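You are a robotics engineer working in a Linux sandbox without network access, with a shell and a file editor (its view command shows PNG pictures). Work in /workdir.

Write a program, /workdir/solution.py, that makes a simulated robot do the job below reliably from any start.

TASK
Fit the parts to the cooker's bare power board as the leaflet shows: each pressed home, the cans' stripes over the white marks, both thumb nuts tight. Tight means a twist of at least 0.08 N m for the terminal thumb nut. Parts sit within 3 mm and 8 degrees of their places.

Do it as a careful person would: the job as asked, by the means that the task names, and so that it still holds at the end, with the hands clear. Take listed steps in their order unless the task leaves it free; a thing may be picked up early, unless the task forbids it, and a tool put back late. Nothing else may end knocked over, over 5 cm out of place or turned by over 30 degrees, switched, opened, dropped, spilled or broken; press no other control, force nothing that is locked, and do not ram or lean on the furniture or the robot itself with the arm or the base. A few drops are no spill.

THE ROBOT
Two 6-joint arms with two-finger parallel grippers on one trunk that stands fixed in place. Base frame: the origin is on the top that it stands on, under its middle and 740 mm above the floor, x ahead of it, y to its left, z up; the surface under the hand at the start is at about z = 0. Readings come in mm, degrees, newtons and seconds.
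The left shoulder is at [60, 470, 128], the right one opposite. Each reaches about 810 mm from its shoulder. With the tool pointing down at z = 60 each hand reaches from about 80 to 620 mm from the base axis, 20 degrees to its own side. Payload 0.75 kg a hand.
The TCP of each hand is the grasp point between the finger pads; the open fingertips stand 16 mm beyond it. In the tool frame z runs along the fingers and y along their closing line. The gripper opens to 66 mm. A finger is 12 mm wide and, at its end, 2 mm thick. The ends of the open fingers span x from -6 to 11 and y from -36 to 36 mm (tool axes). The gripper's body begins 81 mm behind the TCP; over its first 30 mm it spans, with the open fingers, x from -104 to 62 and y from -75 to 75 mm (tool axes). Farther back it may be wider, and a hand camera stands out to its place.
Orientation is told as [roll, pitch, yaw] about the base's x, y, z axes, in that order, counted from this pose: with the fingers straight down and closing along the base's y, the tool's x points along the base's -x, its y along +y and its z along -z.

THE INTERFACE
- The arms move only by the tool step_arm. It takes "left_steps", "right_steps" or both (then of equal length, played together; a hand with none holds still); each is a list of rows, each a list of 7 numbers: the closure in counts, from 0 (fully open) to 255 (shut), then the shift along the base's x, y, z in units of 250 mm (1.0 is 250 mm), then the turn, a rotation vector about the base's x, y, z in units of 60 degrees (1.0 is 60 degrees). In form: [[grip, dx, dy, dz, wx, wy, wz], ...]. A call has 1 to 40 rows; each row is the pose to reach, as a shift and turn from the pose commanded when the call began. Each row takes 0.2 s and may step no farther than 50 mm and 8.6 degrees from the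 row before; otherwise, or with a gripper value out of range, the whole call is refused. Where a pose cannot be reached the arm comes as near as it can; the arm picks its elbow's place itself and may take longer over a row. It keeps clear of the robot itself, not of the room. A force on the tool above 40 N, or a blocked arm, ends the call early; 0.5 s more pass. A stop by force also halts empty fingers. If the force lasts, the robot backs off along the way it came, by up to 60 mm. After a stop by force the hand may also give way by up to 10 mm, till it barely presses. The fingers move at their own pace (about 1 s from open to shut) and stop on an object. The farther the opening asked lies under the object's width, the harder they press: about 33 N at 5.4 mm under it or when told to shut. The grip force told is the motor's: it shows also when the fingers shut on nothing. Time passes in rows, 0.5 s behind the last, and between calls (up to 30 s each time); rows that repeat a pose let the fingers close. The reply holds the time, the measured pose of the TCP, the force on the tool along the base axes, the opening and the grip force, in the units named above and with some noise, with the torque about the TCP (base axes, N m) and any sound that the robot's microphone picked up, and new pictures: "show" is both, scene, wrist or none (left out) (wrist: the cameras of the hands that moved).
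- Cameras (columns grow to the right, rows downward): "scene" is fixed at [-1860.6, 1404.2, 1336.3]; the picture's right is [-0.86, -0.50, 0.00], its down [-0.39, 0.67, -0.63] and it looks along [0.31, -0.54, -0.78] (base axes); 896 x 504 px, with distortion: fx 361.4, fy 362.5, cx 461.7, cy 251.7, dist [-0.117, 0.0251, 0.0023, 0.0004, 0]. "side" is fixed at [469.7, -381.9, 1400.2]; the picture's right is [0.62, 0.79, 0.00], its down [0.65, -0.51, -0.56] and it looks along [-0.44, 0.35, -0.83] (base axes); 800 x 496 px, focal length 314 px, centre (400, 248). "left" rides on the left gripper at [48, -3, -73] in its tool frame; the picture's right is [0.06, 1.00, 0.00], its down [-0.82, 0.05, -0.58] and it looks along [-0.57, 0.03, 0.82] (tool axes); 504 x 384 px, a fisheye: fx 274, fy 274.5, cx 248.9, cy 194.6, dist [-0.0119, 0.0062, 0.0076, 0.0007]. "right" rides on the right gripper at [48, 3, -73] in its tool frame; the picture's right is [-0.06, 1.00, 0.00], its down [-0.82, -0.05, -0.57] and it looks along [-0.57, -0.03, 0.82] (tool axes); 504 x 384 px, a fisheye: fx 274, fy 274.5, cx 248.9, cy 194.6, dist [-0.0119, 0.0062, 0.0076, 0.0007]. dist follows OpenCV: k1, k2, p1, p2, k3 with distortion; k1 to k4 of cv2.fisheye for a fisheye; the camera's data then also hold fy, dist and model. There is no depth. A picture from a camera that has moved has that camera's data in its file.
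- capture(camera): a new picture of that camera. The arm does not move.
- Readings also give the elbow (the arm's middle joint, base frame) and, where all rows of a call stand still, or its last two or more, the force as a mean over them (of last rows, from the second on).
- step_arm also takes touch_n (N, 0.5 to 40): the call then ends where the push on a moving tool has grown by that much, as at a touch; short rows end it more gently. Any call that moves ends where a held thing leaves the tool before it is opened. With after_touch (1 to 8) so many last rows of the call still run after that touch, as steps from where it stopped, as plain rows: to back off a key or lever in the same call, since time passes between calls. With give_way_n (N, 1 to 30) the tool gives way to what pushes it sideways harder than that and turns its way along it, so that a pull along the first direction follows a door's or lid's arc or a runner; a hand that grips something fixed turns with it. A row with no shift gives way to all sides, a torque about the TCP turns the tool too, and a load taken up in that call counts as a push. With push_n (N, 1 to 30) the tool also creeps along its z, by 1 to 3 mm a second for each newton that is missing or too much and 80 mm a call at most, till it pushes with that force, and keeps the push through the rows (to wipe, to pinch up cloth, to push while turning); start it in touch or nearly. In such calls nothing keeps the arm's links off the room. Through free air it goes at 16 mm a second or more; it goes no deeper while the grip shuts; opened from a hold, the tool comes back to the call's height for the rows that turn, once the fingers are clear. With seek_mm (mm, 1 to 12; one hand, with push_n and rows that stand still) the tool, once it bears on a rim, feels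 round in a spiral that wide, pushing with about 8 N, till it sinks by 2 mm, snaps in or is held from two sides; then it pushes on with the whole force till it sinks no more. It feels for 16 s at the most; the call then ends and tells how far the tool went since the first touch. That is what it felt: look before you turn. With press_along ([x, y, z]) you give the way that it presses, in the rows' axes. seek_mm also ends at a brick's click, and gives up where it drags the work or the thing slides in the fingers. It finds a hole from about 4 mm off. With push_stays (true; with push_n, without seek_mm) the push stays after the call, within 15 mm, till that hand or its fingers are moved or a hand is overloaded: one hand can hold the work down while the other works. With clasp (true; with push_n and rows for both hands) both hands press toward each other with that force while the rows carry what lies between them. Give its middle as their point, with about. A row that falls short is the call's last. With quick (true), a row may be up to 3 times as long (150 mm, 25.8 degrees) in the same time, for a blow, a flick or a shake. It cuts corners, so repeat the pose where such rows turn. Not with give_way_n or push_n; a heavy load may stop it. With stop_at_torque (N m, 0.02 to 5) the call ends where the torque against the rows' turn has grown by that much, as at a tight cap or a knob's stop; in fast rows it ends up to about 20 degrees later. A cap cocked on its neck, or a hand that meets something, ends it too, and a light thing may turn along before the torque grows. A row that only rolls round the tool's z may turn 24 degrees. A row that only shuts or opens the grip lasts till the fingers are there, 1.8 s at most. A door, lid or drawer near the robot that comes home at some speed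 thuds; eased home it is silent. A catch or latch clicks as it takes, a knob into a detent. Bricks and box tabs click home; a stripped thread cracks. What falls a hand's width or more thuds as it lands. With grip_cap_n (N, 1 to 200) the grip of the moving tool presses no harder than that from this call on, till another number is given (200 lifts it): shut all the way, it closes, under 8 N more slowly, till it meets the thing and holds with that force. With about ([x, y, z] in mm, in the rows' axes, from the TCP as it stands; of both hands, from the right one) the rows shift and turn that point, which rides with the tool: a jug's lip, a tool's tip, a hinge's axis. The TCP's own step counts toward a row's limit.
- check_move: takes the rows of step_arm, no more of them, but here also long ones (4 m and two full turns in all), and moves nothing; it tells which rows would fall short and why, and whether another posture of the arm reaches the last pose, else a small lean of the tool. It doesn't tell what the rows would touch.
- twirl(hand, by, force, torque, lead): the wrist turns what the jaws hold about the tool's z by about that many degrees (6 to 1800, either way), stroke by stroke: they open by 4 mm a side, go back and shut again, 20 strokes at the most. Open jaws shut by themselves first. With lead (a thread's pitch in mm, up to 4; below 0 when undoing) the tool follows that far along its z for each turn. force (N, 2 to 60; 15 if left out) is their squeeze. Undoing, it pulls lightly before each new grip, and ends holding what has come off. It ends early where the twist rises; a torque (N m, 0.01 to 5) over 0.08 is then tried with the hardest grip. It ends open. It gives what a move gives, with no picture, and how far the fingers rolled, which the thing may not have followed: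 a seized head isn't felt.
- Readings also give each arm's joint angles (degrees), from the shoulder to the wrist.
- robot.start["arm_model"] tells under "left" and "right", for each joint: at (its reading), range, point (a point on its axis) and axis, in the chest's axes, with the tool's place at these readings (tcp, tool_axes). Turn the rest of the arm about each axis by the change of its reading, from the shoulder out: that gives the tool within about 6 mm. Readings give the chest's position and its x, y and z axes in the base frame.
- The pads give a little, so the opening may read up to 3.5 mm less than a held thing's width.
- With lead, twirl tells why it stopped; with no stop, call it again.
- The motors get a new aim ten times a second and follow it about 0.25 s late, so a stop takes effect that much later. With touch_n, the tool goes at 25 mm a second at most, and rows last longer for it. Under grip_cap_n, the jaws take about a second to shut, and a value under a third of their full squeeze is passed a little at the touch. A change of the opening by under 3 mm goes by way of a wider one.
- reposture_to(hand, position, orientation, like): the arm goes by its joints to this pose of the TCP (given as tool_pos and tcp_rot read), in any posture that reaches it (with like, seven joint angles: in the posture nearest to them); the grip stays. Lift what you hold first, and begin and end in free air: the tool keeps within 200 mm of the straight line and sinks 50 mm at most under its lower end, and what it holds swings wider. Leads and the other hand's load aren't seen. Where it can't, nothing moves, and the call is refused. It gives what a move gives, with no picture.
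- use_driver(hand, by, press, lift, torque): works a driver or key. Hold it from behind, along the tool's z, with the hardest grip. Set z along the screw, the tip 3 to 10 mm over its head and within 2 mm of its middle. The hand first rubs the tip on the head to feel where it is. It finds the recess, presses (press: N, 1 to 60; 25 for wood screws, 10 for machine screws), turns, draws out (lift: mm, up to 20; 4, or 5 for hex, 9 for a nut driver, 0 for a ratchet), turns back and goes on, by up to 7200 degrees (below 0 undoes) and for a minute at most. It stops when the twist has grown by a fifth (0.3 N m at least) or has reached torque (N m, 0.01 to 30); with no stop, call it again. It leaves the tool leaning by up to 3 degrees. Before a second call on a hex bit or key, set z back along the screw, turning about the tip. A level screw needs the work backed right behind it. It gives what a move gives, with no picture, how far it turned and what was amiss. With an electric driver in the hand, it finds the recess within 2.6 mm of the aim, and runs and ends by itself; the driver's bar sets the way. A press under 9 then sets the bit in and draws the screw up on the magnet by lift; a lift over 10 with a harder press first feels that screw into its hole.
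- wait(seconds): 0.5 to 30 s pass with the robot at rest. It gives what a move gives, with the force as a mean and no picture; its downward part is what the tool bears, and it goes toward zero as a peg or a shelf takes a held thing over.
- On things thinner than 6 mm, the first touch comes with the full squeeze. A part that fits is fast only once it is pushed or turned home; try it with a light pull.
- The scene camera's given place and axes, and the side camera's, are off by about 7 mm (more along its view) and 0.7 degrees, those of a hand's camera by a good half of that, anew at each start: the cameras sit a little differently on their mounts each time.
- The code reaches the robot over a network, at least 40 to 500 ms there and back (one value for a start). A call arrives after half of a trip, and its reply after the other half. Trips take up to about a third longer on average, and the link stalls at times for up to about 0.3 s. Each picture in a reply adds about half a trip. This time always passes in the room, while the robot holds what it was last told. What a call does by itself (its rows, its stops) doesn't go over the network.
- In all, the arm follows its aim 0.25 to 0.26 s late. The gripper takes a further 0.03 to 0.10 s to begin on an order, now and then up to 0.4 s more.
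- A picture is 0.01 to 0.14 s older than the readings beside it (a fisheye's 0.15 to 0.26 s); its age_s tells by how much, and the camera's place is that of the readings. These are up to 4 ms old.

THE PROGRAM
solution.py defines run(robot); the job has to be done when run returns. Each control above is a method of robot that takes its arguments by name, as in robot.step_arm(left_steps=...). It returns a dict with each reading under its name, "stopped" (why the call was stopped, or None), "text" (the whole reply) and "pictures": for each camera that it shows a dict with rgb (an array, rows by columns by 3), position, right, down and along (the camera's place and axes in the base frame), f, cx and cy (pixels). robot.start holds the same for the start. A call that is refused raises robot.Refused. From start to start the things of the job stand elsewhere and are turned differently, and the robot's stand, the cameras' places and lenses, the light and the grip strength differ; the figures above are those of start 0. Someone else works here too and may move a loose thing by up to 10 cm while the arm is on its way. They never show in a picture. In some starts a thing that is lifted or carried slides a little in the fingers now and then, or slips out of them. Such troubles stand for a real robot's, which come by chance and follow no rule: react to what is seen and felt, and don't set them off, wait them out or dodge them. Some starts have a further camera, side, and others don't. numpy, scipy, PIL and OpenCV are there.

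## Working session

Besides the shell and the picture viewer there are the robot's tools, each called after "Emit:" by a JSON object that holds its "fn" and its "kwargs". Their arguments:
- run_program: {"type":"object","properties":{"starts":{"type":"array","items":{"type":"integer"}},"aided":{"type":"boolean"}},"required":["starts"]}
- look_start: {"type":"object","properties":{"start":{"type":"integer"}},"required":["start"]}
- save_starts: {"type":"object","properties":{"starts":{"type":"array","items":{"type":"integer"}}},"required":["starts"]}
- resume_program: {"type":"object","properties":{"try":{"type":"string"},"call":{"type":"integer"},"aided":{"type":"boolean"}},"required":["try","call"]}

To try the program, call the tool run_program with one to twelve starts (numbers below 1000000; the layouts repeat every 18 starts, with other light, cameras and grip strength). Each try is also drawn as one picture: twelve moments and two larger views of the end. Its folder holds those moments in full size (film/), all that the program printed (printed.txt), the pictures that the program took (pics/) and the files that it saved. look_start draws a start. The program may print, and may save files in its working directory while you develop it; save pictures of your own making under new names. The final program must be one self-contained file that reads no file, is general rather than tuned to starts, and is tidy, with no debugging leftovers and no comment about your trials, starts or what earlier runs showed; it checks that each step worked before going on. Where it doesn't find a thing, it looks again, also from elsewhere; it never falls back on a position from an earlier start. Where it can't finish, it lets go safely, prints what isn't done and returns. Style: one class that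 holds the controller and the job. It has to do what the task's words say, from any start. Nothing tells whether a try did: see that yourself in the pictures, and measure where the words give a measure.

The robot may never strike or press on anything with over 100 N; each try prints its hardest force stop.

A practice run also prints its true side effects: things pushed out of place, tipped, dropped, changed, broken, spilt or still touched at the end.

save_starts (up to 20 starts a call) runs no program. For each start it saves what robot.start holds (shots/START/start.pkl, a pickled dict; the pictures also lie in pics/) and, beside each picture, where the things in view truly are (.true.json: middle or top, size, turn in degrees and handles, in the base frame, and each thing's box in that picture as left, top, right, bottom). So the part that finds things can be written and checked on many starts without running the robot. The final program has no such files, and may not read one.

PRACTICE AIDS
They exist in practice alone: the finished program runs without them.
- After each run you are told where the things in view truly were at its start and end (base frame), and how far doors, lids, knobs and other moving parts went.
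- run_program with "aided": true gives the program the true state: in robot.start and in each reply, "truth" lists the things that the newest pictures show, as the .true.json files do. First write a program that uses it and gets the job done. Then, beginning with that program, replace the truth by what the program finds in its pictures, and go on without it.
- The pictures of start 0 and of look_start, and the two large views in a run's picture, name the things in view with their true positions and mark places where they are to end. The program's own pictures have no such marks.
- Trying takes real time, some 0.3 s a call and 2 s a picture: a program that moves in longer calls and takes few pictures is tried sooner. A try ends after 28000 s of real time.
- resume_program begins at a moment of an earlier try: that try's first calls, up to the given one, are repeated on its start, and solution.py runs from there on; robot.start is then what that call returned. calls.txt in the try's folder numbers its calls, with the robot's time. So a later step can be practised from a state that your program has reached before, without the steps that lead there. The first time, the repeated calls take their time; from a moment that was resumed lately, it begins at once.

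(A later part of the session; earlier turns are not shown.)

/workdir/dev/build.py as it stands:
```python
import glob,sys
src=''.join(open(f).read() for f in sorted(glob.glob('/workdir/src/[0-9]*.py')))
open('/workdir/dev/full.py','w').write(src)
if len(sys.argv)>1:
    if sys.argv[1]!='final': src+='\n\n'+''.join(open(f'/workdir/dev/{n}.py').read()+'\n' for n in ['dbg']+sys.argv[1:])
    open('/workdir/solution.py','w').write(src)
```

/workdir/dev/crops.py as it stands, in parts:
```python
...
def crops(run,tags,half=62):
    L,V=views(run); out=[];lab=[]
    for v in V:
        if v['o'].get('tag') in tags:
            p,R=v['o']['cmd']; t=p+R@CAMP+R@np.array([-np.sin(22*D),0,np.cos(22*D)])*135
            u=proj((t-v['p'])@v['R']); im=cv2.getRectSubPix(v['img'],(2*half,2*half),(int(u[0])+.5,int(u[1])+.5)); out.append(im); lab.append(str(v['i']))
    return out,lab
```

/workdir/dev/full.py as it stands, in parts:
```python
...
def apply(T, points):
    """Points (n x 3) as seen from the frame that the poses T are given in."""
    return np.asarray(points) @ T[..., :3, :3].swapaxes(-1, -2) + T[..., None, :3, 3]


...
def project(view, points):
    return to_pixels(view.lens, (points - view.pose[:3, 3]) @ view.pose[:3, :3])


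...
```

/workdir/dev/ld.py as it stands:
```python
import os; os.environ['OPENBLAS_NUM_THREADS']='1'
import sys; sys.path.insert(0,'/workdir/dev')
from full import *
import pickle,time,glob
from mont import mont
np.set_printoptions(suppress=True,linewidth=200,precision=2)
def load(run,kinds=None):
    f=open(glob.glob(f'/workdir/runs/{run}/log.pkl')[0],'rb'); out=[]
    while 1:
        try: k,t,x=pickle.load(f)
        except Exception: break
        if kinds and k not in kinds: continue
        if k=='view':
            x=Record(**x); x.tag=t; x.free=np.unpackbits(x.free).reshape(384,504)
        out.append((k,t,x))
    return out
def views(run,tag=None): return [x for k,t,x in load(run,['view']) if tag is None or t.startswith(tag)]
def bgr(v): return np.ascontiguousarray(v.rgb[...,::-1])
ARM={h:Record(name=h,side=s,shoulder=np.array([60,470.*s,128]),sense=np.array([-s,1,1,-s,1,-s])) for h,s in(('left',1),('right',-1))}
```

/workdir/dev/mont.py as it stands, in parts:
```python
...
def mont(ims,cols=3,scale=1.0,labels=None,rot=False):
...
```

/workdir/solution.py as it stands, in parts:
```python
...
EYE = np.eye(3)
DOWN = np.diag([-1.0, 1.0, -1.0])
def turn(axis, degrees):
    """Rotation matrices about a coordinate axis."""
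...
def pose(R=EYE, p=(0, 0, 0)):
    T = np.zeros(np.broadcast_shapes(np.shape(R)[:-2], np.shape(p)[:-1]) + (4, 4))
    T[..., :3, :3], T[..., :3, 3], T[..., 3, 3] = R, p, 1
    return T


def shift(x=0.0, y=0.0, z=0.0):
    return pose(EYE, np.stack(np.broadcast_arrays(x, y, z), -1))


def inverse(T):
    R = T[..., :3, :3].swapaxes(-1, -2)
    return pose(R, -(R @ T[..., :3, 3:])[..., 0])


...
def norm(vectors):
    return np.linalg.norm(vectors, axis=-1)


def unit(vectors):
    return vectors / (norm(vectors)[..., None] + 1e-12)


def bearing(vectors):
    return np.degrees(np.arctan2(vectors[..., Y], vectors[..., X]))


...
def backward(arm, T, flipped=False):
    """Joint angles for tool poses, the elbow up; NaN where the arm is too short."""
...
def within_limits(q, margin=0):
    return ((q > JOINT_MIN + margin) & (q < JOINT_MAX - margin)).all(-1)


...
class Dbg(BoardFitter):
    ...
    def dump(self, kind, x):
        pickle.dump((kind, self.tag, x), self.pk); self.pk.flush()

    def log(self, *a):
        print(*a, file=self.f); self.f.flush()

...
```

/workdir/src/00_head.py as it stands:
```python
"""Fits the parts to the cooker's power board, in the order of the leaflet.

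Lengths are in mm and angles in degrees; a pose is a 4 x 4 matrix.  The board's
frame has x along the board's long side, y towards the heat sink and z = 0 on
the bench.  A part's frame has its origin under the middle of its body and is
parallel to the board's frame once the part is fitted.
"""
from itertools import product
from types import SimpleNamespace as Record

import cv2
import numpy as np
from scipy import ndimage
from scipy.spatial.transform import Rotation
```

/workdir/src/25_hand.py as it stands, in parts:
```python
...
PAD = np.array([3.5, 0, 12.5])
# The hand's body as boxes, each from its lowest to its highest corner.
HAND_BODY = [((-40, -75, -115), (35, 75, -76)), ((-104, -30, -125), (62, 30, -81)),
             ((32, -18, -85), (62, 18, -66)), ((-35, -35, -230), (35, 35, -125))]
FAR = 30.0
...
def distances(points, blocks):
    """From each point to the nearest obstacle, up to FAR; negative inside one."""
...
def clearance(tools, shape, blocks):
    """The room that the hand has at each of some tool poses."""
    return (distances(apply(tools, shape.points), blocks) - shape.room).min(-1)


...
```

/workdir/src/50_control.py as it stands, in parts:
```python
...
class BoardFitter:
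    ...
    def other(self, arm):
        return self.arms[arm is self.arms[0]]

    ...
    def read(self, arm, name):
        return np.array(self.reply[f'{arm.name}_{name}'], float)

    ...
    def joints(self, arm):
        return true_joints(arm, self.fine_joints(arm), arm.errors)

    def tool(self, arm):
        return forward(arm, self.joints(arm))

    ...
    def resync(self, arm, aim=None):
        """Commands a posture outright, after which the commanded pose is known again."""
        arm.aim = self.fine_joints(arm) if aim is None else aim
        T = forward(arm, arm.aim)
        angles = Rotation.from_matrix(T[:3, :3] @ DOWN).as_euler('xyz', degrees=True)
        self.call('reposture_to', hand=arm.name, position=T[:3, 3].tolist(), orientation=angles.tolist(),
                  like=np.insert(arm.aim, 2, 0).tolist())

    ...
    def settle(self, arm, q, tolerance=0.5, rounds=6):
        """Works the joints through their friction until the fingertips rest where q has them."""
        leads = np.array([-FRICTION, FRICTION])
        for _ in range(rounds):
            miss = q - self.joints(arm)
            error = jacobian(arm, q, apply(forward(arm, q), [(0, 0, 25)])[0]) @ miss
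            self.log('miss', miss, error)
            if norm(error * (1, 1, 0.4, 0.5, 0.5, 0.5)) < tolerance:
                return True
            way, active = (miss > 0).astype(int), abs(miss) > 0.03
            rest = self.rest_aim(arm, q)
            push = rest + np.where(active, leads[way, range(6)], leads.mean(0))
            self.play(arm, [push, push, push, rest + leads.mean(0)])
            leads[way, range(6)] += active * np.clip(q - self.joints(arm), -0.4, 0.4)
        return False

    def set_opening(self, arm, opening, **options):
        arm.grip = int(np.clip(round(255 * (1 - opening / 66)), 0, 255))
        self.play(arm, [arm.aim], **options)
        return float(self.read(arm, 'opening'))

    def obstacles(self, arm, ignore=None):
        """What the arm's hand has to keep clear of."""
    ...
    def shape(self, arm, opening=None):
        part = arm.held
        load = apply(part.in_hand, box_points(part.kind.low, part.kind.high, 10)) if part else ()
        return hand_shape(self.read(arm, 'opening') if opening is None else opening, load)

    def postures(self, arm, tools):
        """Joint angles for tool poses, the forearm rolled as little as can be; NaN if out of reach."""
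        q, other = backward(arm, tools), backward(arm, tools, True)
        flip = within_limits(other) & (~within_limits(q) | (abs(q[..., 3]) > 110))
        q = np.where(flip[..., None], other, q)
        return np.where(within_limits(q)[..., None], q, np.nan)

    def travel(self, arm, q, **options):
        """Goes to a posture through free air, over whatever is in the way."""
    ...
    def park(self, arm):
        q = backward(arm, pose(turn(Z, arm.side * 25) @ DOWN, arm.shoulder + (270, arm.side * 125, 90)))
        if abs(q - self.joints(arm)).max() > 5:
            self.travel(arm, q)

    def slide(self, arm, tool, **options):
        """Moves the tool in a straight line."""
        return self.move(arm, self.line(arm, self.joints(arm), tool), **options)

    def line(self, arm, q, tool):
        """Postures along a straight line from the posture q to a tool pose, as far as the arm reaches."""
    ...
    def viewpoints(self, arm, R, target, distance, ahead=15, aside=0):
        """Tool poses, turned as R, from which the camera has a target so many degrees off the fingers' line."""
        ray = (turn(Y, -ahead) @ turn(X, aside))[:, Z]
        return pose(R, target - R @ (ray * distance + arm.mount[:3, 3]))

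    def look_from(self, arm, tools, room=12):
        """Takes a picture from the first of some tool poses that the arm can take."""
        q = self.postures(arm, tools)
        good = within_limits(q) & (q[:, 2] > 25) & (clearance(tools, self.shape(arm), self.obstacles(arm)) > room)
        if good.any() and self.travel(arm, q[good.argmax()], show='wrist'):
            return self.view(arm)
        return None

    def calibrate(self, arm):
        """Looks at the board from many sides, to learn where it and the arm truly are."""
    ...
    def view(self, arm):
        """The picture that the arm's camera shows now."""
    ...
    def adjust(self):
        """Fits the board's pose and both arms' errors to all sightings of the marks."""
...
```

View /workdir/start0/pics/000_side.png

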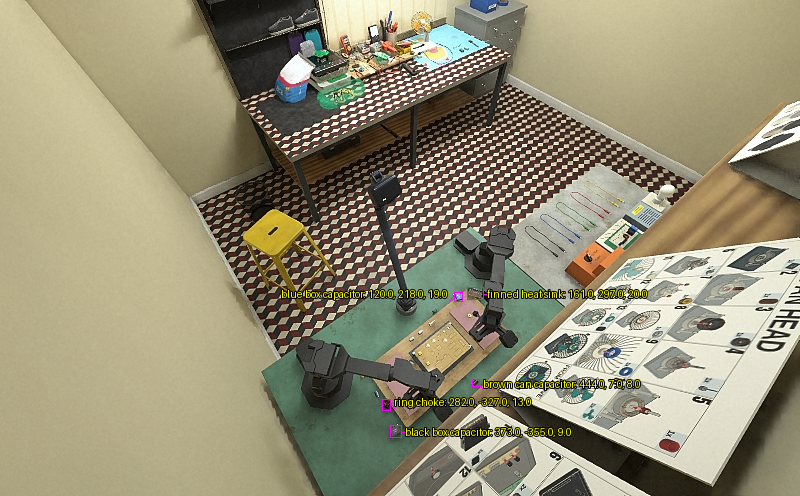

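```bash
cd /workdir/dev; cat mont.py; cat xv.py; ls ../runs/009_start9 ../runs/009_start9/pics | head -40; ls ../shots/0 ../shots/0/pics; python3 - <<'E'
import json
d=json.load(open('/workdir/shots/0/pics/000_scene.true.json')) if __import__('os').path.exists('/workdir/shots/0/pics/000_scene.true.json') else None
print(str(d)[:1500])
E
```

```text
import sys,cv2,numpy as np,os
def mont(ims,cols=3,scale=1.0,labels=None,rot=False):
    out=[]
    for i,im in enumerate(ims):
        lab=labels[i] if labels else None
        if isinstance(im,str):
            lab=lab or os.path.basename(im); im=cv2.imread(im)
        if rot: im=im[::-1,::-1]
        im=cv2.resize(im,None,fx=scale,fy=scale,interpolation=cv2.INTER_CUBIC if scale>=1 else cv2.INTER_AREA)
        if lab: cv2.putText(im,lab,(4,16),0,0.5,(0,0,0),3); cv2.putText(im,lab,(4,16),0,0.5,(0,255,255),1)
        out.append(im)
    h=max(i.shape[0] for i in out); w=max(i.shape[1] for i in out)
    rows=(len(out)+cols-1)//cols
    M=np.zeros((rows*h,cols*w,3),np.uint8)
    for k,im in enumerate(out): M[k//cols*h:k//cols*h+im.shape[0],k%cols*w:k%cols*w+im.shape[1]]=im
    return M
if __name__=='__main__':
    o,cols,scale,rot=sys.argv[1:5]
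    cv2.imwrite(o,mont(sys.argv[5:],int(cols),float(scale),rot=int(rot)))
import sys; sys.path.insert(0,'/workdir/dev')
from xk import *
import cv2
F=np.array([274,274.5]); CC=np.array([248.9,194.6]); K=np.array([-0.0119,0.0062,0.0076,0.0007])
def proj(P,CC=CC,F=F):
    r=np.hypot(P[...,0],P[...,1])+1e-12; th=np.arctan2(r,P[...,2]); t2=th*th
    td=th*(1+t2*(K[0]+t2*(K[1]+t2*(K[2]+t2*K[3]))))
    return P[...,:2]*(td/r)[...,None]*F+CC
def unproj(uv):
    m=(np.asarray(uv,float)-CC)/F; td=np.linalg.norm(m,axis=-1)+1e-12; th=td.copy()
    for _ in range(8): t2=th*th; th=td/(1+t2*(K[0]+t2*(K[1]+t2*(K[2]+t2*K[3]))))
    return np.concatenate([m*(np.sin(th)/td)[...,None],np.cos(th)[...,None]],-1)
def views(run,name='log.pkl'):
    L=pickle.load(open(f'/workdir/runs/{run}/{name}','rb')); V=[]
    for i,o in enumerate(L):
        for h,p in o['pictures'].items():
            if h in SG:
                R=np.c_[p['right'],p['down'],p['along']]; R=Rot.from_matrix(R).as_matrix()
                V.append(dict(h=h,img=np.ascontiguousarray(p['rgb'][...,::-1]),R=R,p=np.array(p['position']),q=q6(o[h+'_joint angles']),o=o,i=i))
    return L,V
def fmask(V,h):
    a=np.array([v['img'].max(2) for v in V if v['h']==h]); m=(np.percentile(a,80,axis=0)<90).astype(np.uint8)
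    return cv2.dilate(m,np.ones((7,7),np.uint8))
def ortho(img,R,p,z,xr,yr,res,interp=cv2.INTER_LINEAR):
    """rows: -x, cols: -y"""
    xs=np.arange(xr[1],xr[0],-res); ys=np.arange(yr[1],yr[0],-res)
    P=np.stack(np.broadcast_arrays(xs[:,None],ys[None],np.array(float(z))),-1)
    Pc=(P-p)@R; uv=proj(Pc).astype(np.float32); uv[Pc[...,2]<1]=-10
    return cv2.remap(img,uv[...,0],uv[...,1],interp),uv,P
../runs/009_start9:
calls.txt
film
film.png
log.pkl
log.txt
pics
printed.txt
solution.py

../runs/009_start9/pics:
000_left.json
000_left.png
000_right.json
000_right.png
000_scene.json
000_scene.png
000_side.json
000_side.png
006_right.json
006_right.png
007_right.json
007_right.png
009_right.json
009_right.png
010_right.json
010_right.png
012_right.json
012_right.png
013_right.json
013_right.png
017_right.json
017_right.png
018_right.json
018_right.png
020_right.json
020_right.png
021_right.json
021_right.png
023_right.json
../shots/0:
pics
start.pkl

../shots/0/pics:
000_left.json
000_left.png
000_left.true.json
000_right.json
000_right.png
000_right.true.json
000_scene.json
000_scene.png
000_scene.true.json
000_side.json
000_side.png
000_side.true.json
{'time_s': 0.0, 'things': [{'name': 'power transistor', 'centre': [178.0, -250.0, 29.0], 'size': [16.0, 5.0, 29.0], 'yaw': -90.0, 'tilt': 0, 'foot_top_z': [14.0, 43.0]}, {'name': 'bridge rectifier', 'centre': [288.0, -190.0, 29.0], 'size': [30.0, 5.0, 29.0], 'yaw': -90.0, 'tilt': 0, 'foot_top_z': [14.0, 43.0]}, {'name': 'finned heat sink', 'centre': [161.0, 297.0, 20.0], 'size': [76.0, 30.0, 31.0], 'yaw': -141.0, 'tilt': 25, 'foot_top_z': [-6.0, 47.0], 'box': [272, 135, 285, 144]}, {'name': 'black box capacitor', 'centre': [373.0, -355.0, 9.0], 'size': [36.0, 17.0, 34.0], 'yaw': -104.0, 'tilt': 90, 'foot_top_z': [0.0, 17.0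]}, {'name': 'blue box capacitor', 'centre': [120.0, 218.0, 19.0], 'size': [36.0, 14.0, 32.0], 'yaw': -24.0, 'tilt': 90, 'foot_top_z': [12.0, 26.0]}, {'name': 'ring choke', 'centre': [282.0, -327.0, 13.0], 'size': [14.0, 32.0, 41.0], 'yaw': 90.0, 'tilt': 72, 'foot_top_z': [-3.0, 30.0]}, {'name': 'yellow box capacitor', 'centre': [130.0, -331.0, 13.0], 'size': [31.0, 13.0, 29.0], 'yaw': 115.0, 'tilt': 95, 'foot_top_z': [0.0, 26.0]}, {'name': 'disc varistor', 'centre': [233.0, 225.0, 27.0], 'size': [16.0, 5.0, 25.0], 'yaw': -90.0, 'tilt': 0, 'foot_top_z': [14.0, 39.0]}, {'name': 'brown can capacitor', 'centre': [444.0, 7.0, 8.0], 'size': [16.0, 16.0, 32.0], 'yaw': 1.0, 'tilt': 90, 'foot_top_z': [-3.0, 19.0]}, {'name': 'blue can capacitor', 'centre': [216.0, -149.0, 18.0], 'size': [13.0, 13.0, 27.0], 'yaw': 112.0, 'tilt': 90, 'foot_top_z': [9.0, 27.0]}, {'name'
```

```bash
cd /workdir/dev; cat > /tmp/a.py <<'E'
import sys; sys.path.insert(0,'/workdir/dev')
from ld import *
V=views('009_start9','hand'); ims=[]
for v in V:
    im=bgr(v).copy(); T=v.tools[0]
    for low,high in HAND_BODY:
        c=np.array(list(product(*zip(low,high))),float)
        for i in range(8):
            for j in range(i):
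                if (c[i]!=c[j]).sum()==1:
                    P=np.linspace(c[i],c[j],8); uv=project(v,apply(T,P))
                    cv2.polylines(im,[uv.round().astype(np.int32)],False,(0,255,255),1)
    ims.append(im)
cv2.imwrite('/tmp/a.png',mont(ims,3))
E
python3 /tmp/a.py; cat crops.py
```

```text
from xv import *
from mont import mont
def crops(run,tags,half=62):
    L,V=views(run); out=[];lab=[]
    for v in V:
        if v['o'].get('tag') in tags:
            p,R=v['o']['cmd']; t=p+R@CAMP+R@np.array([-np.sin(22*D),0,np.cos(22*D)])*135
            u=proj((t-v['p'])@v['R']); im=cv2.getRectSubPix(v['img'],(2*half,2*half),(int(u[0])+.5,int(u[1])+.5)); out.append(im); lab.append(str(v['i']))
    return out,lab
```

View /tmp/a.png

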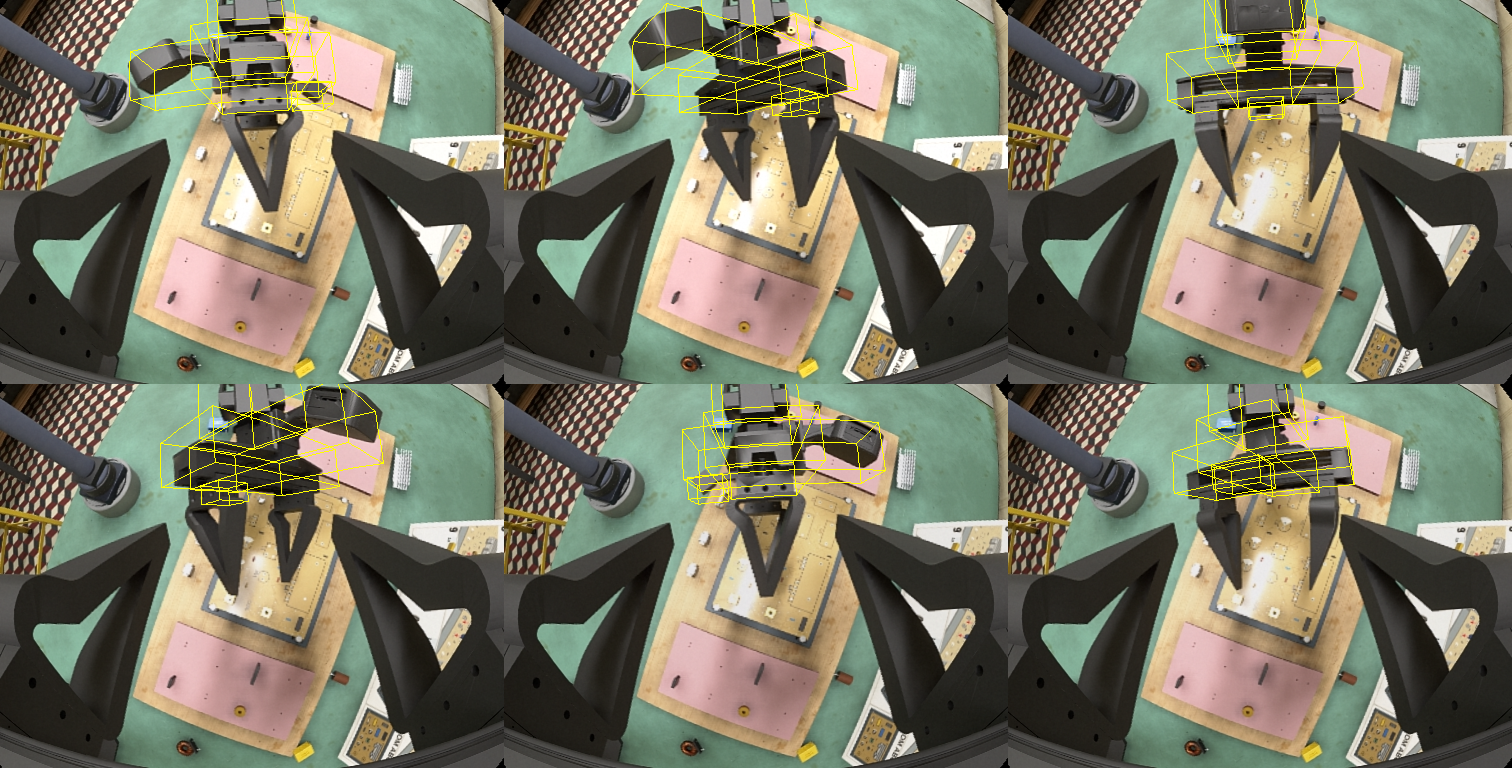

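```bash
cd /workdir/dev; cat > /tmp/a.py <<'E'
import sys; sys.path.insert(0,'/workdir/dev')
from crops import *
L,V=views('004_start9'); tags=[]
for v in V:
    t=v['o'].get('tag')
    if t not in tags: tags.append(t)
print([(t,sum(v['o'].get('tag')==t for v in V)) for t in tags])
ims=[]
for t in tags:
    if t and sum(v['o'].get('tag')==t for v in V)<10:
        try:
            o,l=crops('004_start9',[t],56); ims+=o[:2]
        except Exception as e: print(t,e)
cv2.imwrite('/tmp/a.png',mont(ims,8,2))
E
python3 /tmp/a.py
```

```text
[(None, 2), ('fuse', 7), ('fclip', 7), ('disc varistor', 7), ('terminal thumb nut', 7), ('post', 7), ('power transistor', 7), ('bridge rectifier', 7), ('spring clip', 7), ('leaf', 3)]
```

```bash
cd /workdir/dev; cat > /tmp/a.py <<'E'
import sys; sys.path.insert(0,'/workdir/dev')
from crops import *
ims=[];labs=[]
for run in ('004_start9','004_start8','004_start6'):
  L,V=views(run); tags=[]
  for v in V:
    t=v['o'].get('tag')
    if t not in tags: tags.append(t)
  print(run,[(t,sum(v['o'].get('tag')==t for v in V)) for t in tags])
  for t in tags:
    if t and t!='leaf':
        o,l=crops(run,[t],50); ims+=[o[0],o[2],o[4]]; labs+=[t[:14],'','']
cv2.imwrite('/tmp/a.png',mont(ims,9,2,labs))
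E
python3 /tmp/a.py
```

```text
004_start9 [(None, 2), ('fuse', 7), ('fclip', 7), ('disc varistor', 7), ('terminal thumb nut', 7), ('post', 7), ('power transistor', 7), ('bridge rectifier', 7), ('spring clip', 7), ('leaf', 3)]
004_start8 [(None, 2), ('finned heat sink', 7), ('small transformer', 6), ('blue can capacitor', 7), ('blue box capacitor', 7), ('black box capacitor', 5), ('grip', 12), ('round buzzer', 4)]Traceback (most recent call last):
  File "/tmp/a.py", line 12, in <module>
    o,l=crops(run,[t],50); ims+=[o[0],o[2],o[4]]; labs+=[t[:14],'','']
                                           ~^^^
IndexError: list index out of range
```

```bash
cd /workdir/dev; sed -i 's/\[o\[0\],o\[2\],o\[4\]\]/[o[0],o[len(o)\/\/2],o[-1]]/; s/t!=.leaf./t not in ("leaf","grip")/' /tmp/a.py; python3 /tmp/a.py
```

```text
004_start9 [(None, 2), ('fuse', 7), ('fclip', 7), ('disc varistor', 7), ('terminal thumb nut', 7), ('post', 7), ('power transistor', 7), ('bridge rectifier', 7), ('spring clip', 7), ('leaf', 3)]
004_start8 [(None, 2), ('finned heat sink', 7), ('small transformer', 6), ('blue can capacitor', 7), ('blue box capacitor', 7), ('black box capacitor', 5), ('grip', 12), ('round buzzer', 4)]
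004_start6 [(None, 2), ('finned heat sink', 4), ('small transformer', 5), ('round buzzer', 5), ('grip', 12), ('ring choke', 7), ('brown can capacitor', 5), ('yellow box capacitor', 6), ('black box capacitor', 5)]
```

View /tmp/a.png

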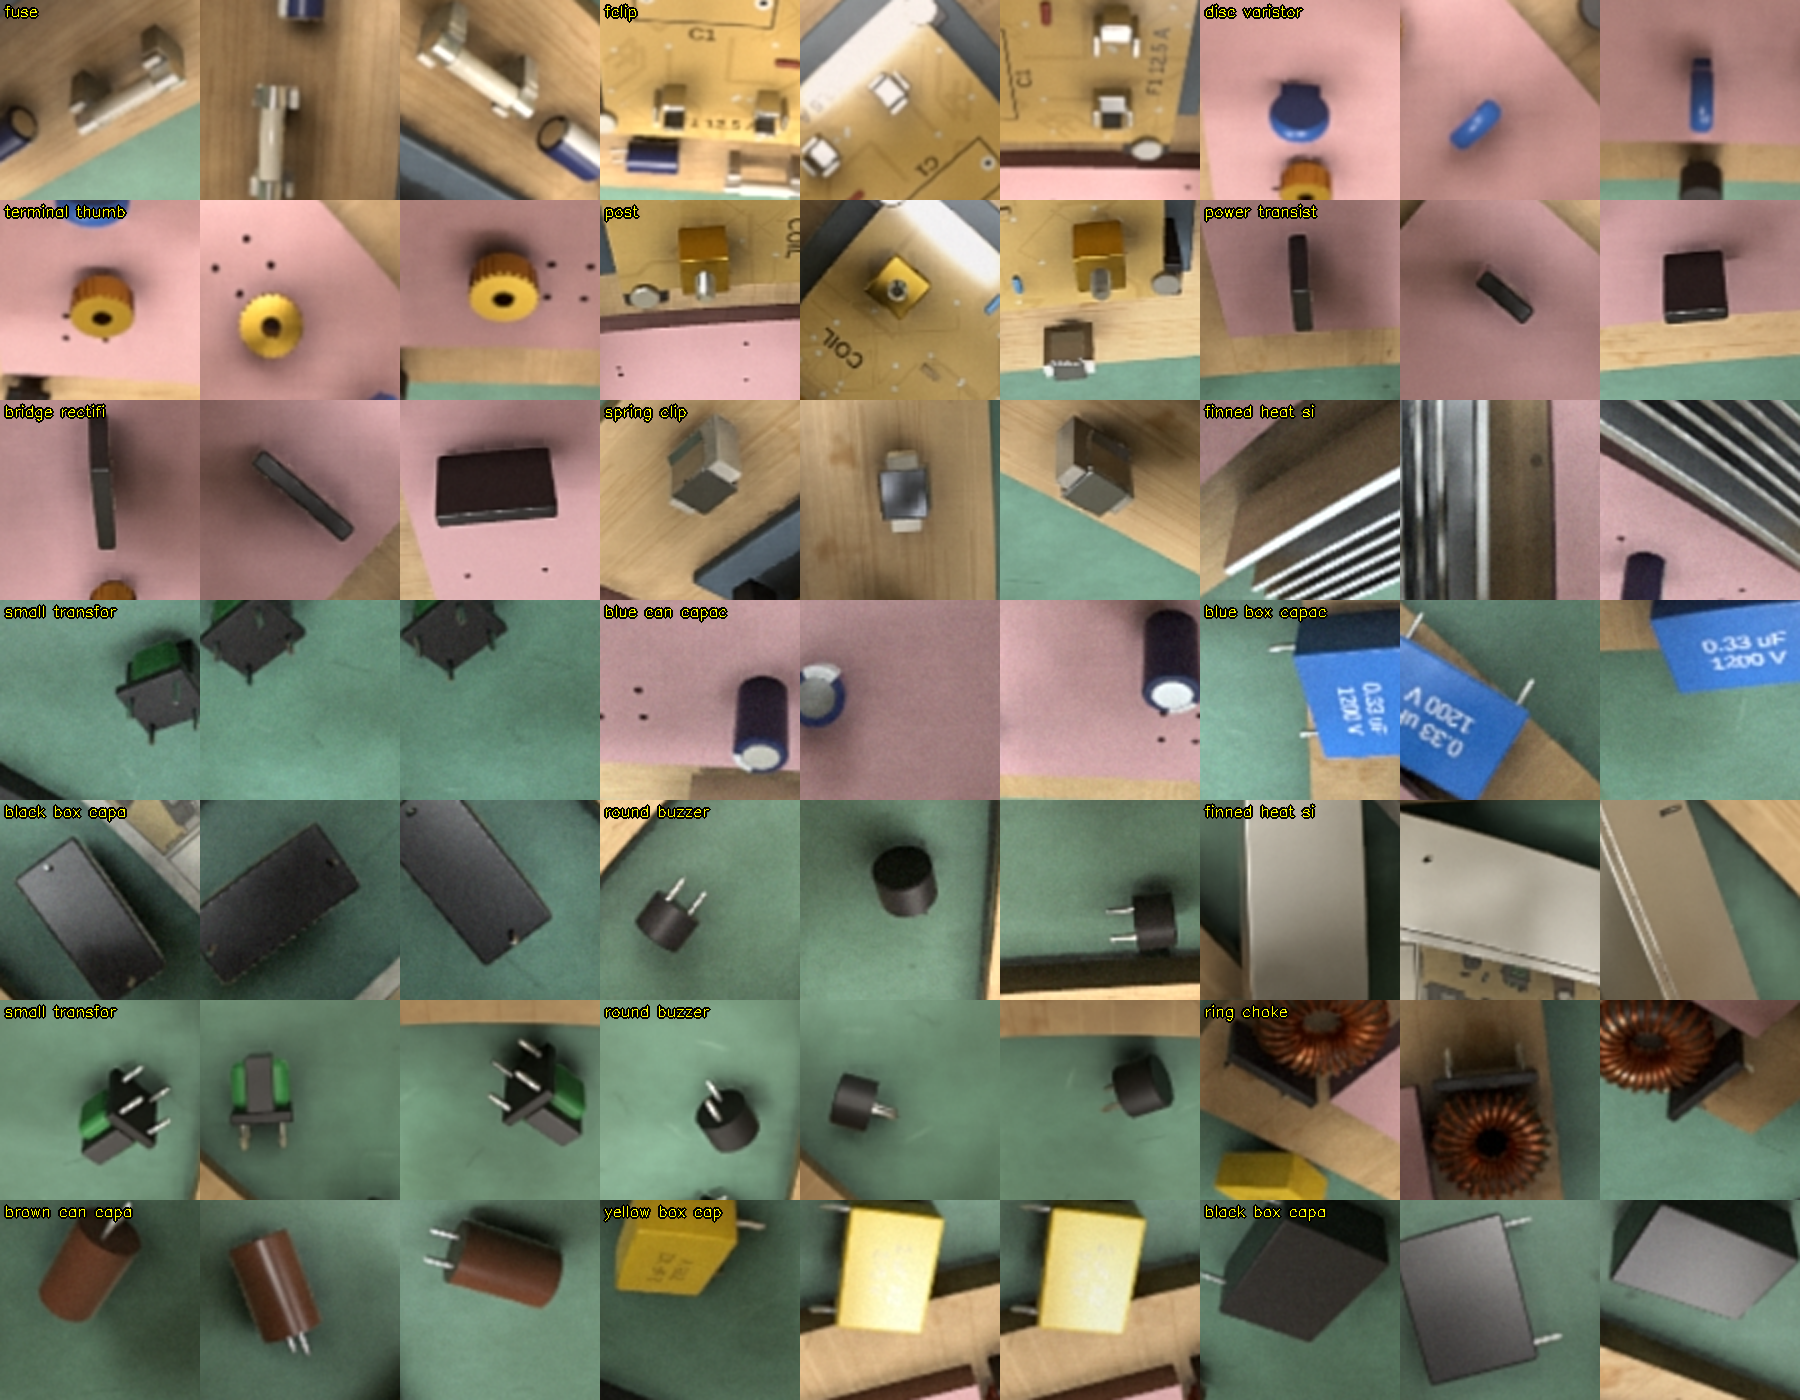

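```bash
cd /workdir/src; python3 - <<'E'
s=open('25_hand.py').read()
s=s.replace("""HAND_BODY = [((-40, -75, -115), (35, 75, -76)), ((-104, -30, -125), (62, 30, -81)),
             ((32, -18, -85), (62, 18, -66)), ((-35, -35, -230), (35, 35, -125))]""",
"""HAND_BODY = [((-38, -75, -115), (35, 75, -78)), ((-104, -28, -160), (-38, 28, -90)),
             ((32, -18, -100), (62, 18, -66)), ((-35, -35, -230), (35, 35, -115))]""")
open('25_hand.py','w').write(s)
s=open('50_control.py').read()
s=s.replace("            self.log('miss', miss, error)\n","")
s+='''
    def survey_views(self, arm):
        """Pictures of the arm's half of the bench."""
        self.park(self.other(arm))
        views = []
        for x, y in ((90, 290), (90, 110), (260, 90), (420, 90), (270, 260), (430, 280), (440, 450), (280, 450)):
            spot = np.array([x, y * arm.side, 10])
            R = turn(Z, bearing(spot - arm.shoulder)) @ turn(Y, np.arange(15, -50, -8)) @ DOWN
            views.append(self.look_from(arm, self.viewpoints(arm, R, spot, 240)))
        return [view for view in views if view]

    def close_views(self, arm, target, radius, ignore=None, azimuths=(-60, 180, 60), slant=30):
        """Pictures of a spot from several sides."""
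        self.park(self.other(arm))
        heading, blocks = bearing(target - arm.shoulder), self.obstacles(arm)
        pitch, lean, roll = np.array(list(product((40, 25, 10, -5, -20, -35), (-25, 0, 25), (-60, 0, 60)))).T
        R = turn(Z, heading) @ turn(Y, pitch) @ turn(X, lean) @ turn(Z, roll) @ DOWN
        framings = [(16, 0)] + [(10, -28), (10, 28), (28, 0)] * bool(radius < 30)
        tools = np.vstack([self.viewpoints(arm, R, target, distance + 1.3 * radius, *framing)
                           for framing in framings for distance in (100, 130, 180)])
        q = self.postures(arm, tools)
        good = within_limits(q, 3) & (q[:, 2] > 25) & (q[:, 4] > 15)
        good[good] = clearance(tools[good], self.shape(arm), blocks) > 12
        q, sight = q[good], apply(tools[good], [arm.mount[:3, 3]])[:, 0] - target
        ray = target + unit(sight)[:, None] * np.arange(radius + 4, 100, 5)[:, None]
        hidden = np.maximum(10 - distances(ray, self.obstacles(arm, ignore)).min(1), 0)
        views = []
        for azimuth in azimuths if good.any() else ():
            wanted = (turn(Z, heading + azimuth) @ turn(Y, slant))[:, Z]
            cost = (60 * norm(unit(sight) - wanted) + norm(sight) / 6 + 2 * hidden
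                    + abs(q - self.joints(arm)).max(1) / 12)
            if self.travel(arm, q[cost.argmin()], show='wrist'):
                views.append(self.view(arm))
        return views
'''
open('50_control.py','w').write(s)
E
cat > ../dev/e3.py <<'E'
class E(Dbg):
    def call(self, control, **k):
        o = super().call(control, **k)
        for t in o.get('truth') or []:
            if not any(u['name'] == t['name'] and norm(np.subtract(u['centre'], t['centre'])) < 8 for u in self.T): self.T.append(t)
        return o
    def meeting(self, a, b, rel):
        R = Rotation.random(3000, random_state=1).as_matrix()
        T = np.vstack([pose(R, (x, y, z)) for x in (220, 280) for y in (-70, 0, 70) for z in (150, 190)])
        qa, qb = self.postures(a, T), self.postures(b, T @ rel)
        ok = within_limits(qa, 10) & within_limits(qb, 10) & (abs(qa[:, 4]) > 25) & (abs(qb[:, 4]) > 25)
        T, qa, qb = T[ok], qa[ok], qb[ok]
        cost = abs(qa[:, 3]) + abs(qb[:, 3]) + 50 * (T @ rel)[:, 2, 2] + 100 * np.maximum(T[:, 2, 2], 0) + np.maximum(qb[:, 2] - 120, 0) * 2
        i = cost.argmin(); self.log('meet', T[i][:3, 3], qa[i], qb[i]); return qa[i], qb[i]
    def handover(self):
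        A, B = self.arms[::-1]; Bd = self.board; self.park(B); self.tag = 'hand'
        G = pose(DOWN, (0, 0, 17)) @ pose(EYE, -PAD); T = Bd @ shift(235, -85, 21) @ G
        if not within_limits(backward(A, T), 10).all(): G = pose(turn(Z, 180)) @ G
        T = Bd @ shift(235, -85, 21) @ G
        self.travel(A, backward(A, shift(z=40) @ T)); self.set_opening(A, 20)
        self.slide(A, T, pace=15); self.settle(A, backward(A, T)); self.set_opening(A, 0)
        G = inverse(Bd @ shift(235, -85, 21)) @ self.tool(A); self.log('G', G[:3, 3]); G[1, 3] = 0
        self.slide(A, shift(z=15) @ T, pace=5); self.slide(A, shift(z=70) @ T, show='wrist'); self.view(A)
        H = pose(turn(X, 90) @ turn(Z, 90) @ DOWN, (0, 0, 5)) @ pose(EYE, -PAD)
        qa, qb = self.meeting(A, B, inverse(G) @ H)
        self.travel(A, qa); P = self.tool(A) @ inverse(G)
        self.travel(B, self.postures(B, P @ H @ shift(z=-50)), show='wrist'); self.view(B); self.set_opening(B, 34)
        self.slide(B, P @ H @ shift(z=-15), pace=10, show='wrist'); self.view(B)
        self.slide(B, P @ H, pace=5); self.settle(B, self.line(B, self.joints(B), P @ H)[-1]); self.view(B); self.view(A)
        self.log('H', (inverse(P) @ self.tool(B))[:3, 3], H[:3, 3])
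        self.set_opening(B, 0); self.view(B); self.set_opening(A, 9); self.view(B)
        self.slide(A, self.tool(A) @ shift(z=-40), pace=8, show='wrist'); self.view(A); self.view(B)
    def main(self):
        self.T = []
        for a in self.arms: self.resync(a)
        s = int(os.getcwd().split('start')[-1])
        for a in self.arms:
            self.tag = 'cal'; self.calibrate(a); self.tag = 'survey'; self.survey_views(a)
        self.log(self.adjust(), [a.errors for a in self.arms]); self.plank = self.board
        self.dump('cal', Record(board=self.board, errors={a.name: a.errors for a in self.arms})); self.dump('truth', self.T)
        names = 'transistor rectifier sink capacitor choke varistor buzzer transformer nut'.split()
        todo = []
        for t in self.T:
            if any(n in t['name'] for n in names):
                r = norm(t['size']) / 2; c = np.array(t['centre']); h = t['foot_top_z'][1] - c[2]
                p = Record(pose=pose(EYE, c), kind=Record(low=(-r, -r, -h), high=(r, r, h)), t=t, r=r); self.parts.append(p)
                if s % 3 == 0 or not any(n in t['name'] for n in ('transistor', 'rectifier', 'varistor')): todo.append((t['name'], c, r, p))
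        if s % 3 == 0:
            for n, p in (('post0', (85, 10, 56)), ('post1', (85, -44, 56)), ('fclip', (-73, -51, 50)), ('fuse', (-50, -120, 25)), ('clip0', (20, -119, 27)), ('clip1', (70, -119, 27))):
                todo.append((n, apply(self.board, [p])[0], 15, None))
        for n, c, r, p in sorted(todo, key=lambda t: t[1][1]):
            self.tag = 'part:%s:%d,%d,%d' % (n, *c); self.close_views(self.arms[int(c[1] < 0)], c, r, p)
        if s in (20, 22, 23): self.handover()
def run(robot): E(robot).main()
E
cd ../dev; head -3 ../src/00_head.py >/dev/null; sed -i '1i import os; os.environ["OPENBLAS_NUM_THREADS"]="1"' /dev/null; python3 build.py e3; python3 -c "import ast;ast.parse(open('/workdir/solution.py').read())"; env | grep -i thread; df -h /workdir | tail -1
```

```text
/dev/vda        252G  2.3G   79G   3% /sed: couldn't edit /dev/null: not a regular file
```

Emit:
{"fn": "run_program", "kwargs": {"starts": [20,21,22], "aided": true}}

```text
start 20: the program ran to its end; ended at 330 s after 120 calls; force stops 3, the hardest at 56 N; side effects: pb transistor is still touched; picture: runs/010_start20/film.png
truly, at the start (base frame, mm): power transistor middle [178.0, -200.0, 29.0], turned -90.0 degrees; bridge rectifier middle [288.0, -140.0, 29.0], turned -90.0 degrees; finned heat sink middle [432.0, 129.0, 22.0], turned -69.0 degrees; black box capacitor middle [299.0, -306.0, 9.0], turned -174.0 degrees; blue box capacitor middle [134.0, 235.0, 19.0], turned 90.0 degrees; ring choke middle [392.0, 28.0, 19.0], turned -120.0 degrees; yellow box capacitor middle [392.0, -157.0, 19.0], turned -155.0 degrees; disc varistor middle [233.0, 275.0, 27.0], turned -90.0 degrees; brown can capacitor middle [242.0, -290.0, 8.0],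 turned -72.0 degrees; small transformer middle [77.0, 271.0, 12.0], turned -131.0 degrees; blue can capacitor middle [108.0, 164.0, 6.0], turned -4.0 degrees; blue can capacitor middle [111.0, -265.0, 6.0], turned -164.0 degrees; round buzzer middle [164.0, 353.0, 7.0], turned 117.0 degrees; spring clip middle [144.0, 15.0, 26.0], turned -90.0 degrees; spring clip middle [144.0, -35.0, 26.0], turned -90.0 degrees; terminal thumb nut middle [219.0, 242.0, 27.0], turned -8.0 degrees
truly, at the end (base frame, mm): power transistor middle [292.0, 21.0, 160.0], turned 156.0 degrees; bridge rectifier middle [288.0, -140.0, 29.0], turned -90.0 degrees; finned heat sink middle [432.0, 129.0, 22.0], turned -69.0 degrees; blue box capacitor middle [134.0, 235.0, 19.0], turned 90.0 degrees; ring choke middle [392.0, 28.0, 19.0], turned -120.0 degrees; yellow box capacitor middle [392.0, -157.0, 19.0], turned -155.0 degrees; blue can capacitor middle [108.0, 164.0, 6.0], turned -4.0 degrees; spring clip middle [144.0, 15.0, 26.0], turned -90.0 degrees; spring clip middle [144.0, -35.0, 26.0], turned -90.0 degrees; ceramic fuse middle [143.0, 85.0, 25.0], turned -90.0 degrees; circuit board holder middle [263.0, 35.0, 38.0], turned -90.0 degrees; circuit job board middle [258.0, 35.0, 16.0], turned -90.0 degrees; power board leaflet middle [554.0, 127.0, 133.0], turned -90.0 degrees

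start 21: the program ran to its end; ended at 372 s after 113 calls; force stops 3, the hardest at 40 N; side effects: none; picture: runs/010_start21/film.png
truly, at the start (base frame, mm): power transistor middle [128.0, -200.0, 29.0], turned -90.0 degrees; bridge rectifier middle [238.0, -140.0, 29.0], turned -90.0 degrees; finned heat sink middle [208.0, 343.0, 21.0], turned 53.0 degrees; black box capacitor middle [306.0, -37.0, 24.0], turned 91.0 degrees; blue box capacitor middle [284.0, 321.0, 19.0], turned 179.0 degrees; ring choke middle [390.0, -49.0, 7.0], turned -116.0 degrees; yellow box capacitor middle [314.0, -320.0, 7.0], turned -161.0 degrees; disc varistor middle [183.0, 275.0, 27.0], turned -90.0 degrees; brown can capacitor middle [378.0, -139.0, 8.0], turned -142.0 degrees; small transformer middle [341.0, 178.0, 24.0], turned 91.0 degrees; blue can capacitor middle [294.0, 169.0, 18.0], turned -179.0 degrees; round buzzer middle [372.0, 142.0, 7.0], turned 179.0 degrees; terminal thumb nut middle [192.0, 232.0, 27.0], turned 82.0 degrees; terminal thumb nut middle [293.0, -218.0, 27.0], turned -115.0 degrees; circuit board holder middle [213.0, 35.0, 38.0], turned -90.0 degrees; power board leaflet middle [520.0, 42.0, 133.0], turned -93.0 degrees
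truly, at the end (base frame, mm): finned heat sink middle [208.0, 343.0, 21.0], turned 53.0 degrees; black box capacitor middle [306.0, -37.0, 24.0], turned 91.0 degrees; blue box capacitor middle [284.0, 321.0, 19.0], turned 179.0 degrees; ring choke middle [390.0, -49.0, 7.0], turned -116.0 degrees; yellow box capacitor middle [314.0, -320.0, 7.0], turned -161.0 degrees; disc varistor middle [183.0, 275.0, 27.0], turned -90.0 degrees; brown can capacitor middle [378.0, -139.0, 8.0], turned -142.0 degrees; small transformer middle [341.0, 178.0, 24.0], turned 91.0 degrees; blue can capacitor middle [294.0, 169.0, 18.0], turned -179.0 degrees; round buzzer middle [372.0, 142.0, 7.0], turned 179.0 degrees; spring clip middle [94.0, 15.0, 26.0], turned -90.0 degrees; spring clip middle [94.0, -35.0, 26.0], turned -90.0 degrees; terminal thumb nut middle [293.0, -218.0, 27.0], turned -115.0 degrees; ceramic fuse middle [93.0, 85.0, 25.0], turned -90.0 degrees; circuit board holder middle [213.0, 35.0, 38.0], turned -90.0 degrees; circuit job board middle [208.0, 35.0, 16.0], turned -90.0 degrees

start 22: the program ran to its end; ended at 404 s after 124 calls; force stops 3, the hardest at 41 N; side effects: pb transistor is still touched; picture: runs/010_start22/film.png
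truly, at the start (base frame, mm): power transistor middle [128.0, -200.0, 29.0], turned -90.0 degrees; bridge rectifier middle [238.0, -140.0, 29.0], turned -90.0 degrees; finned heat sink middle [37.0, 157.0, 15.0], turned -99.0 degrees; black box capacitor middle [375.0, -85.0, 18.0], turned -45.0 degrees; blue box capacitor middle [349.0, 87.0, 19.0], turned 144.0 degrees; ring choke middle [275.0, -292.0, 7.0], turned -180.0 degrees; yellow box capacitor middle [77.0, -258.0, 19.0], turned -136.0 degrees; disc varistor middle [183.0, 275.0, 27.0], turned -90.0 degrees; brown can capacitor middle [379.0, -50.0, 8.0], turned 145.0 degrees; small transformer middle [381.0, 109.0, 8.0], turned 77.0 degrees; blue can capacitor middle [249.0, 418.0, 6.0], turned -79.0 degrees; blue can capacitor middle [362.0, 1.0, 6.0], turned 91.0 degrees; round buzzer middle [152.0, 171.0, 19.0], turned -178.0 degrees; spring clip middle [94.0, 15.0, 26.0], turned -90.0 degrees; spring clip middle [94.0, -35.0, 26.0], turned -90.0 degrees; terminal thumb nut middle [288.0, 205.0, 27.0], turned 83.0 degrees
truly, at the end (base frame, mm): power transistor middle [196.0, 36.0, 121.0], turned -169.0 degrees; bridge rectifier middle [238.0, -140.0, 29.0], turned -90.0 degrees; finned heat sink middle [37.0, 157.0, 15.0], turned -99.0 degrees; black box capacitor middle [375.0, -85.0, 18.0], turned -45.0 degrees; blue box capacitor middle [349.0, 87.0, 19.0], turned 144.0 degrees; ring choke middle [275.0, -292.0, 7.0], turned -180.0 degrees; yellow box capacitor middle [77.0, -258.0, 19.0], turned -136.0 degrees; disc varistor middle [183.0, 275.0, 27.0], turned -90.0 degrees; brown can capacitor middle [379.0, -50.0, 8.0], turned 145.0 degrees; small transformer middle [381.0, 109.0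, 8.0], turned 77.0 degrees; blue can capacitor middle [362.0, 1.0, 6.0], turned 91.0 degrees; spring clip middle [94.0, 15.0, 26.0], turned -90.0 degrees; spring clip middle [94.0, -35.0, 26.0], turned -90.0 degrees; terminal thumb nut middle [288.0, 205.0, 27.0], turned 83.0 degrees; ceramic fuse middle [93.0, 85.0, 25.0], turned -90.0 degrees; circuit board holder middle [213.0, 35.0, 38.0], turned -90.0 degrees
```

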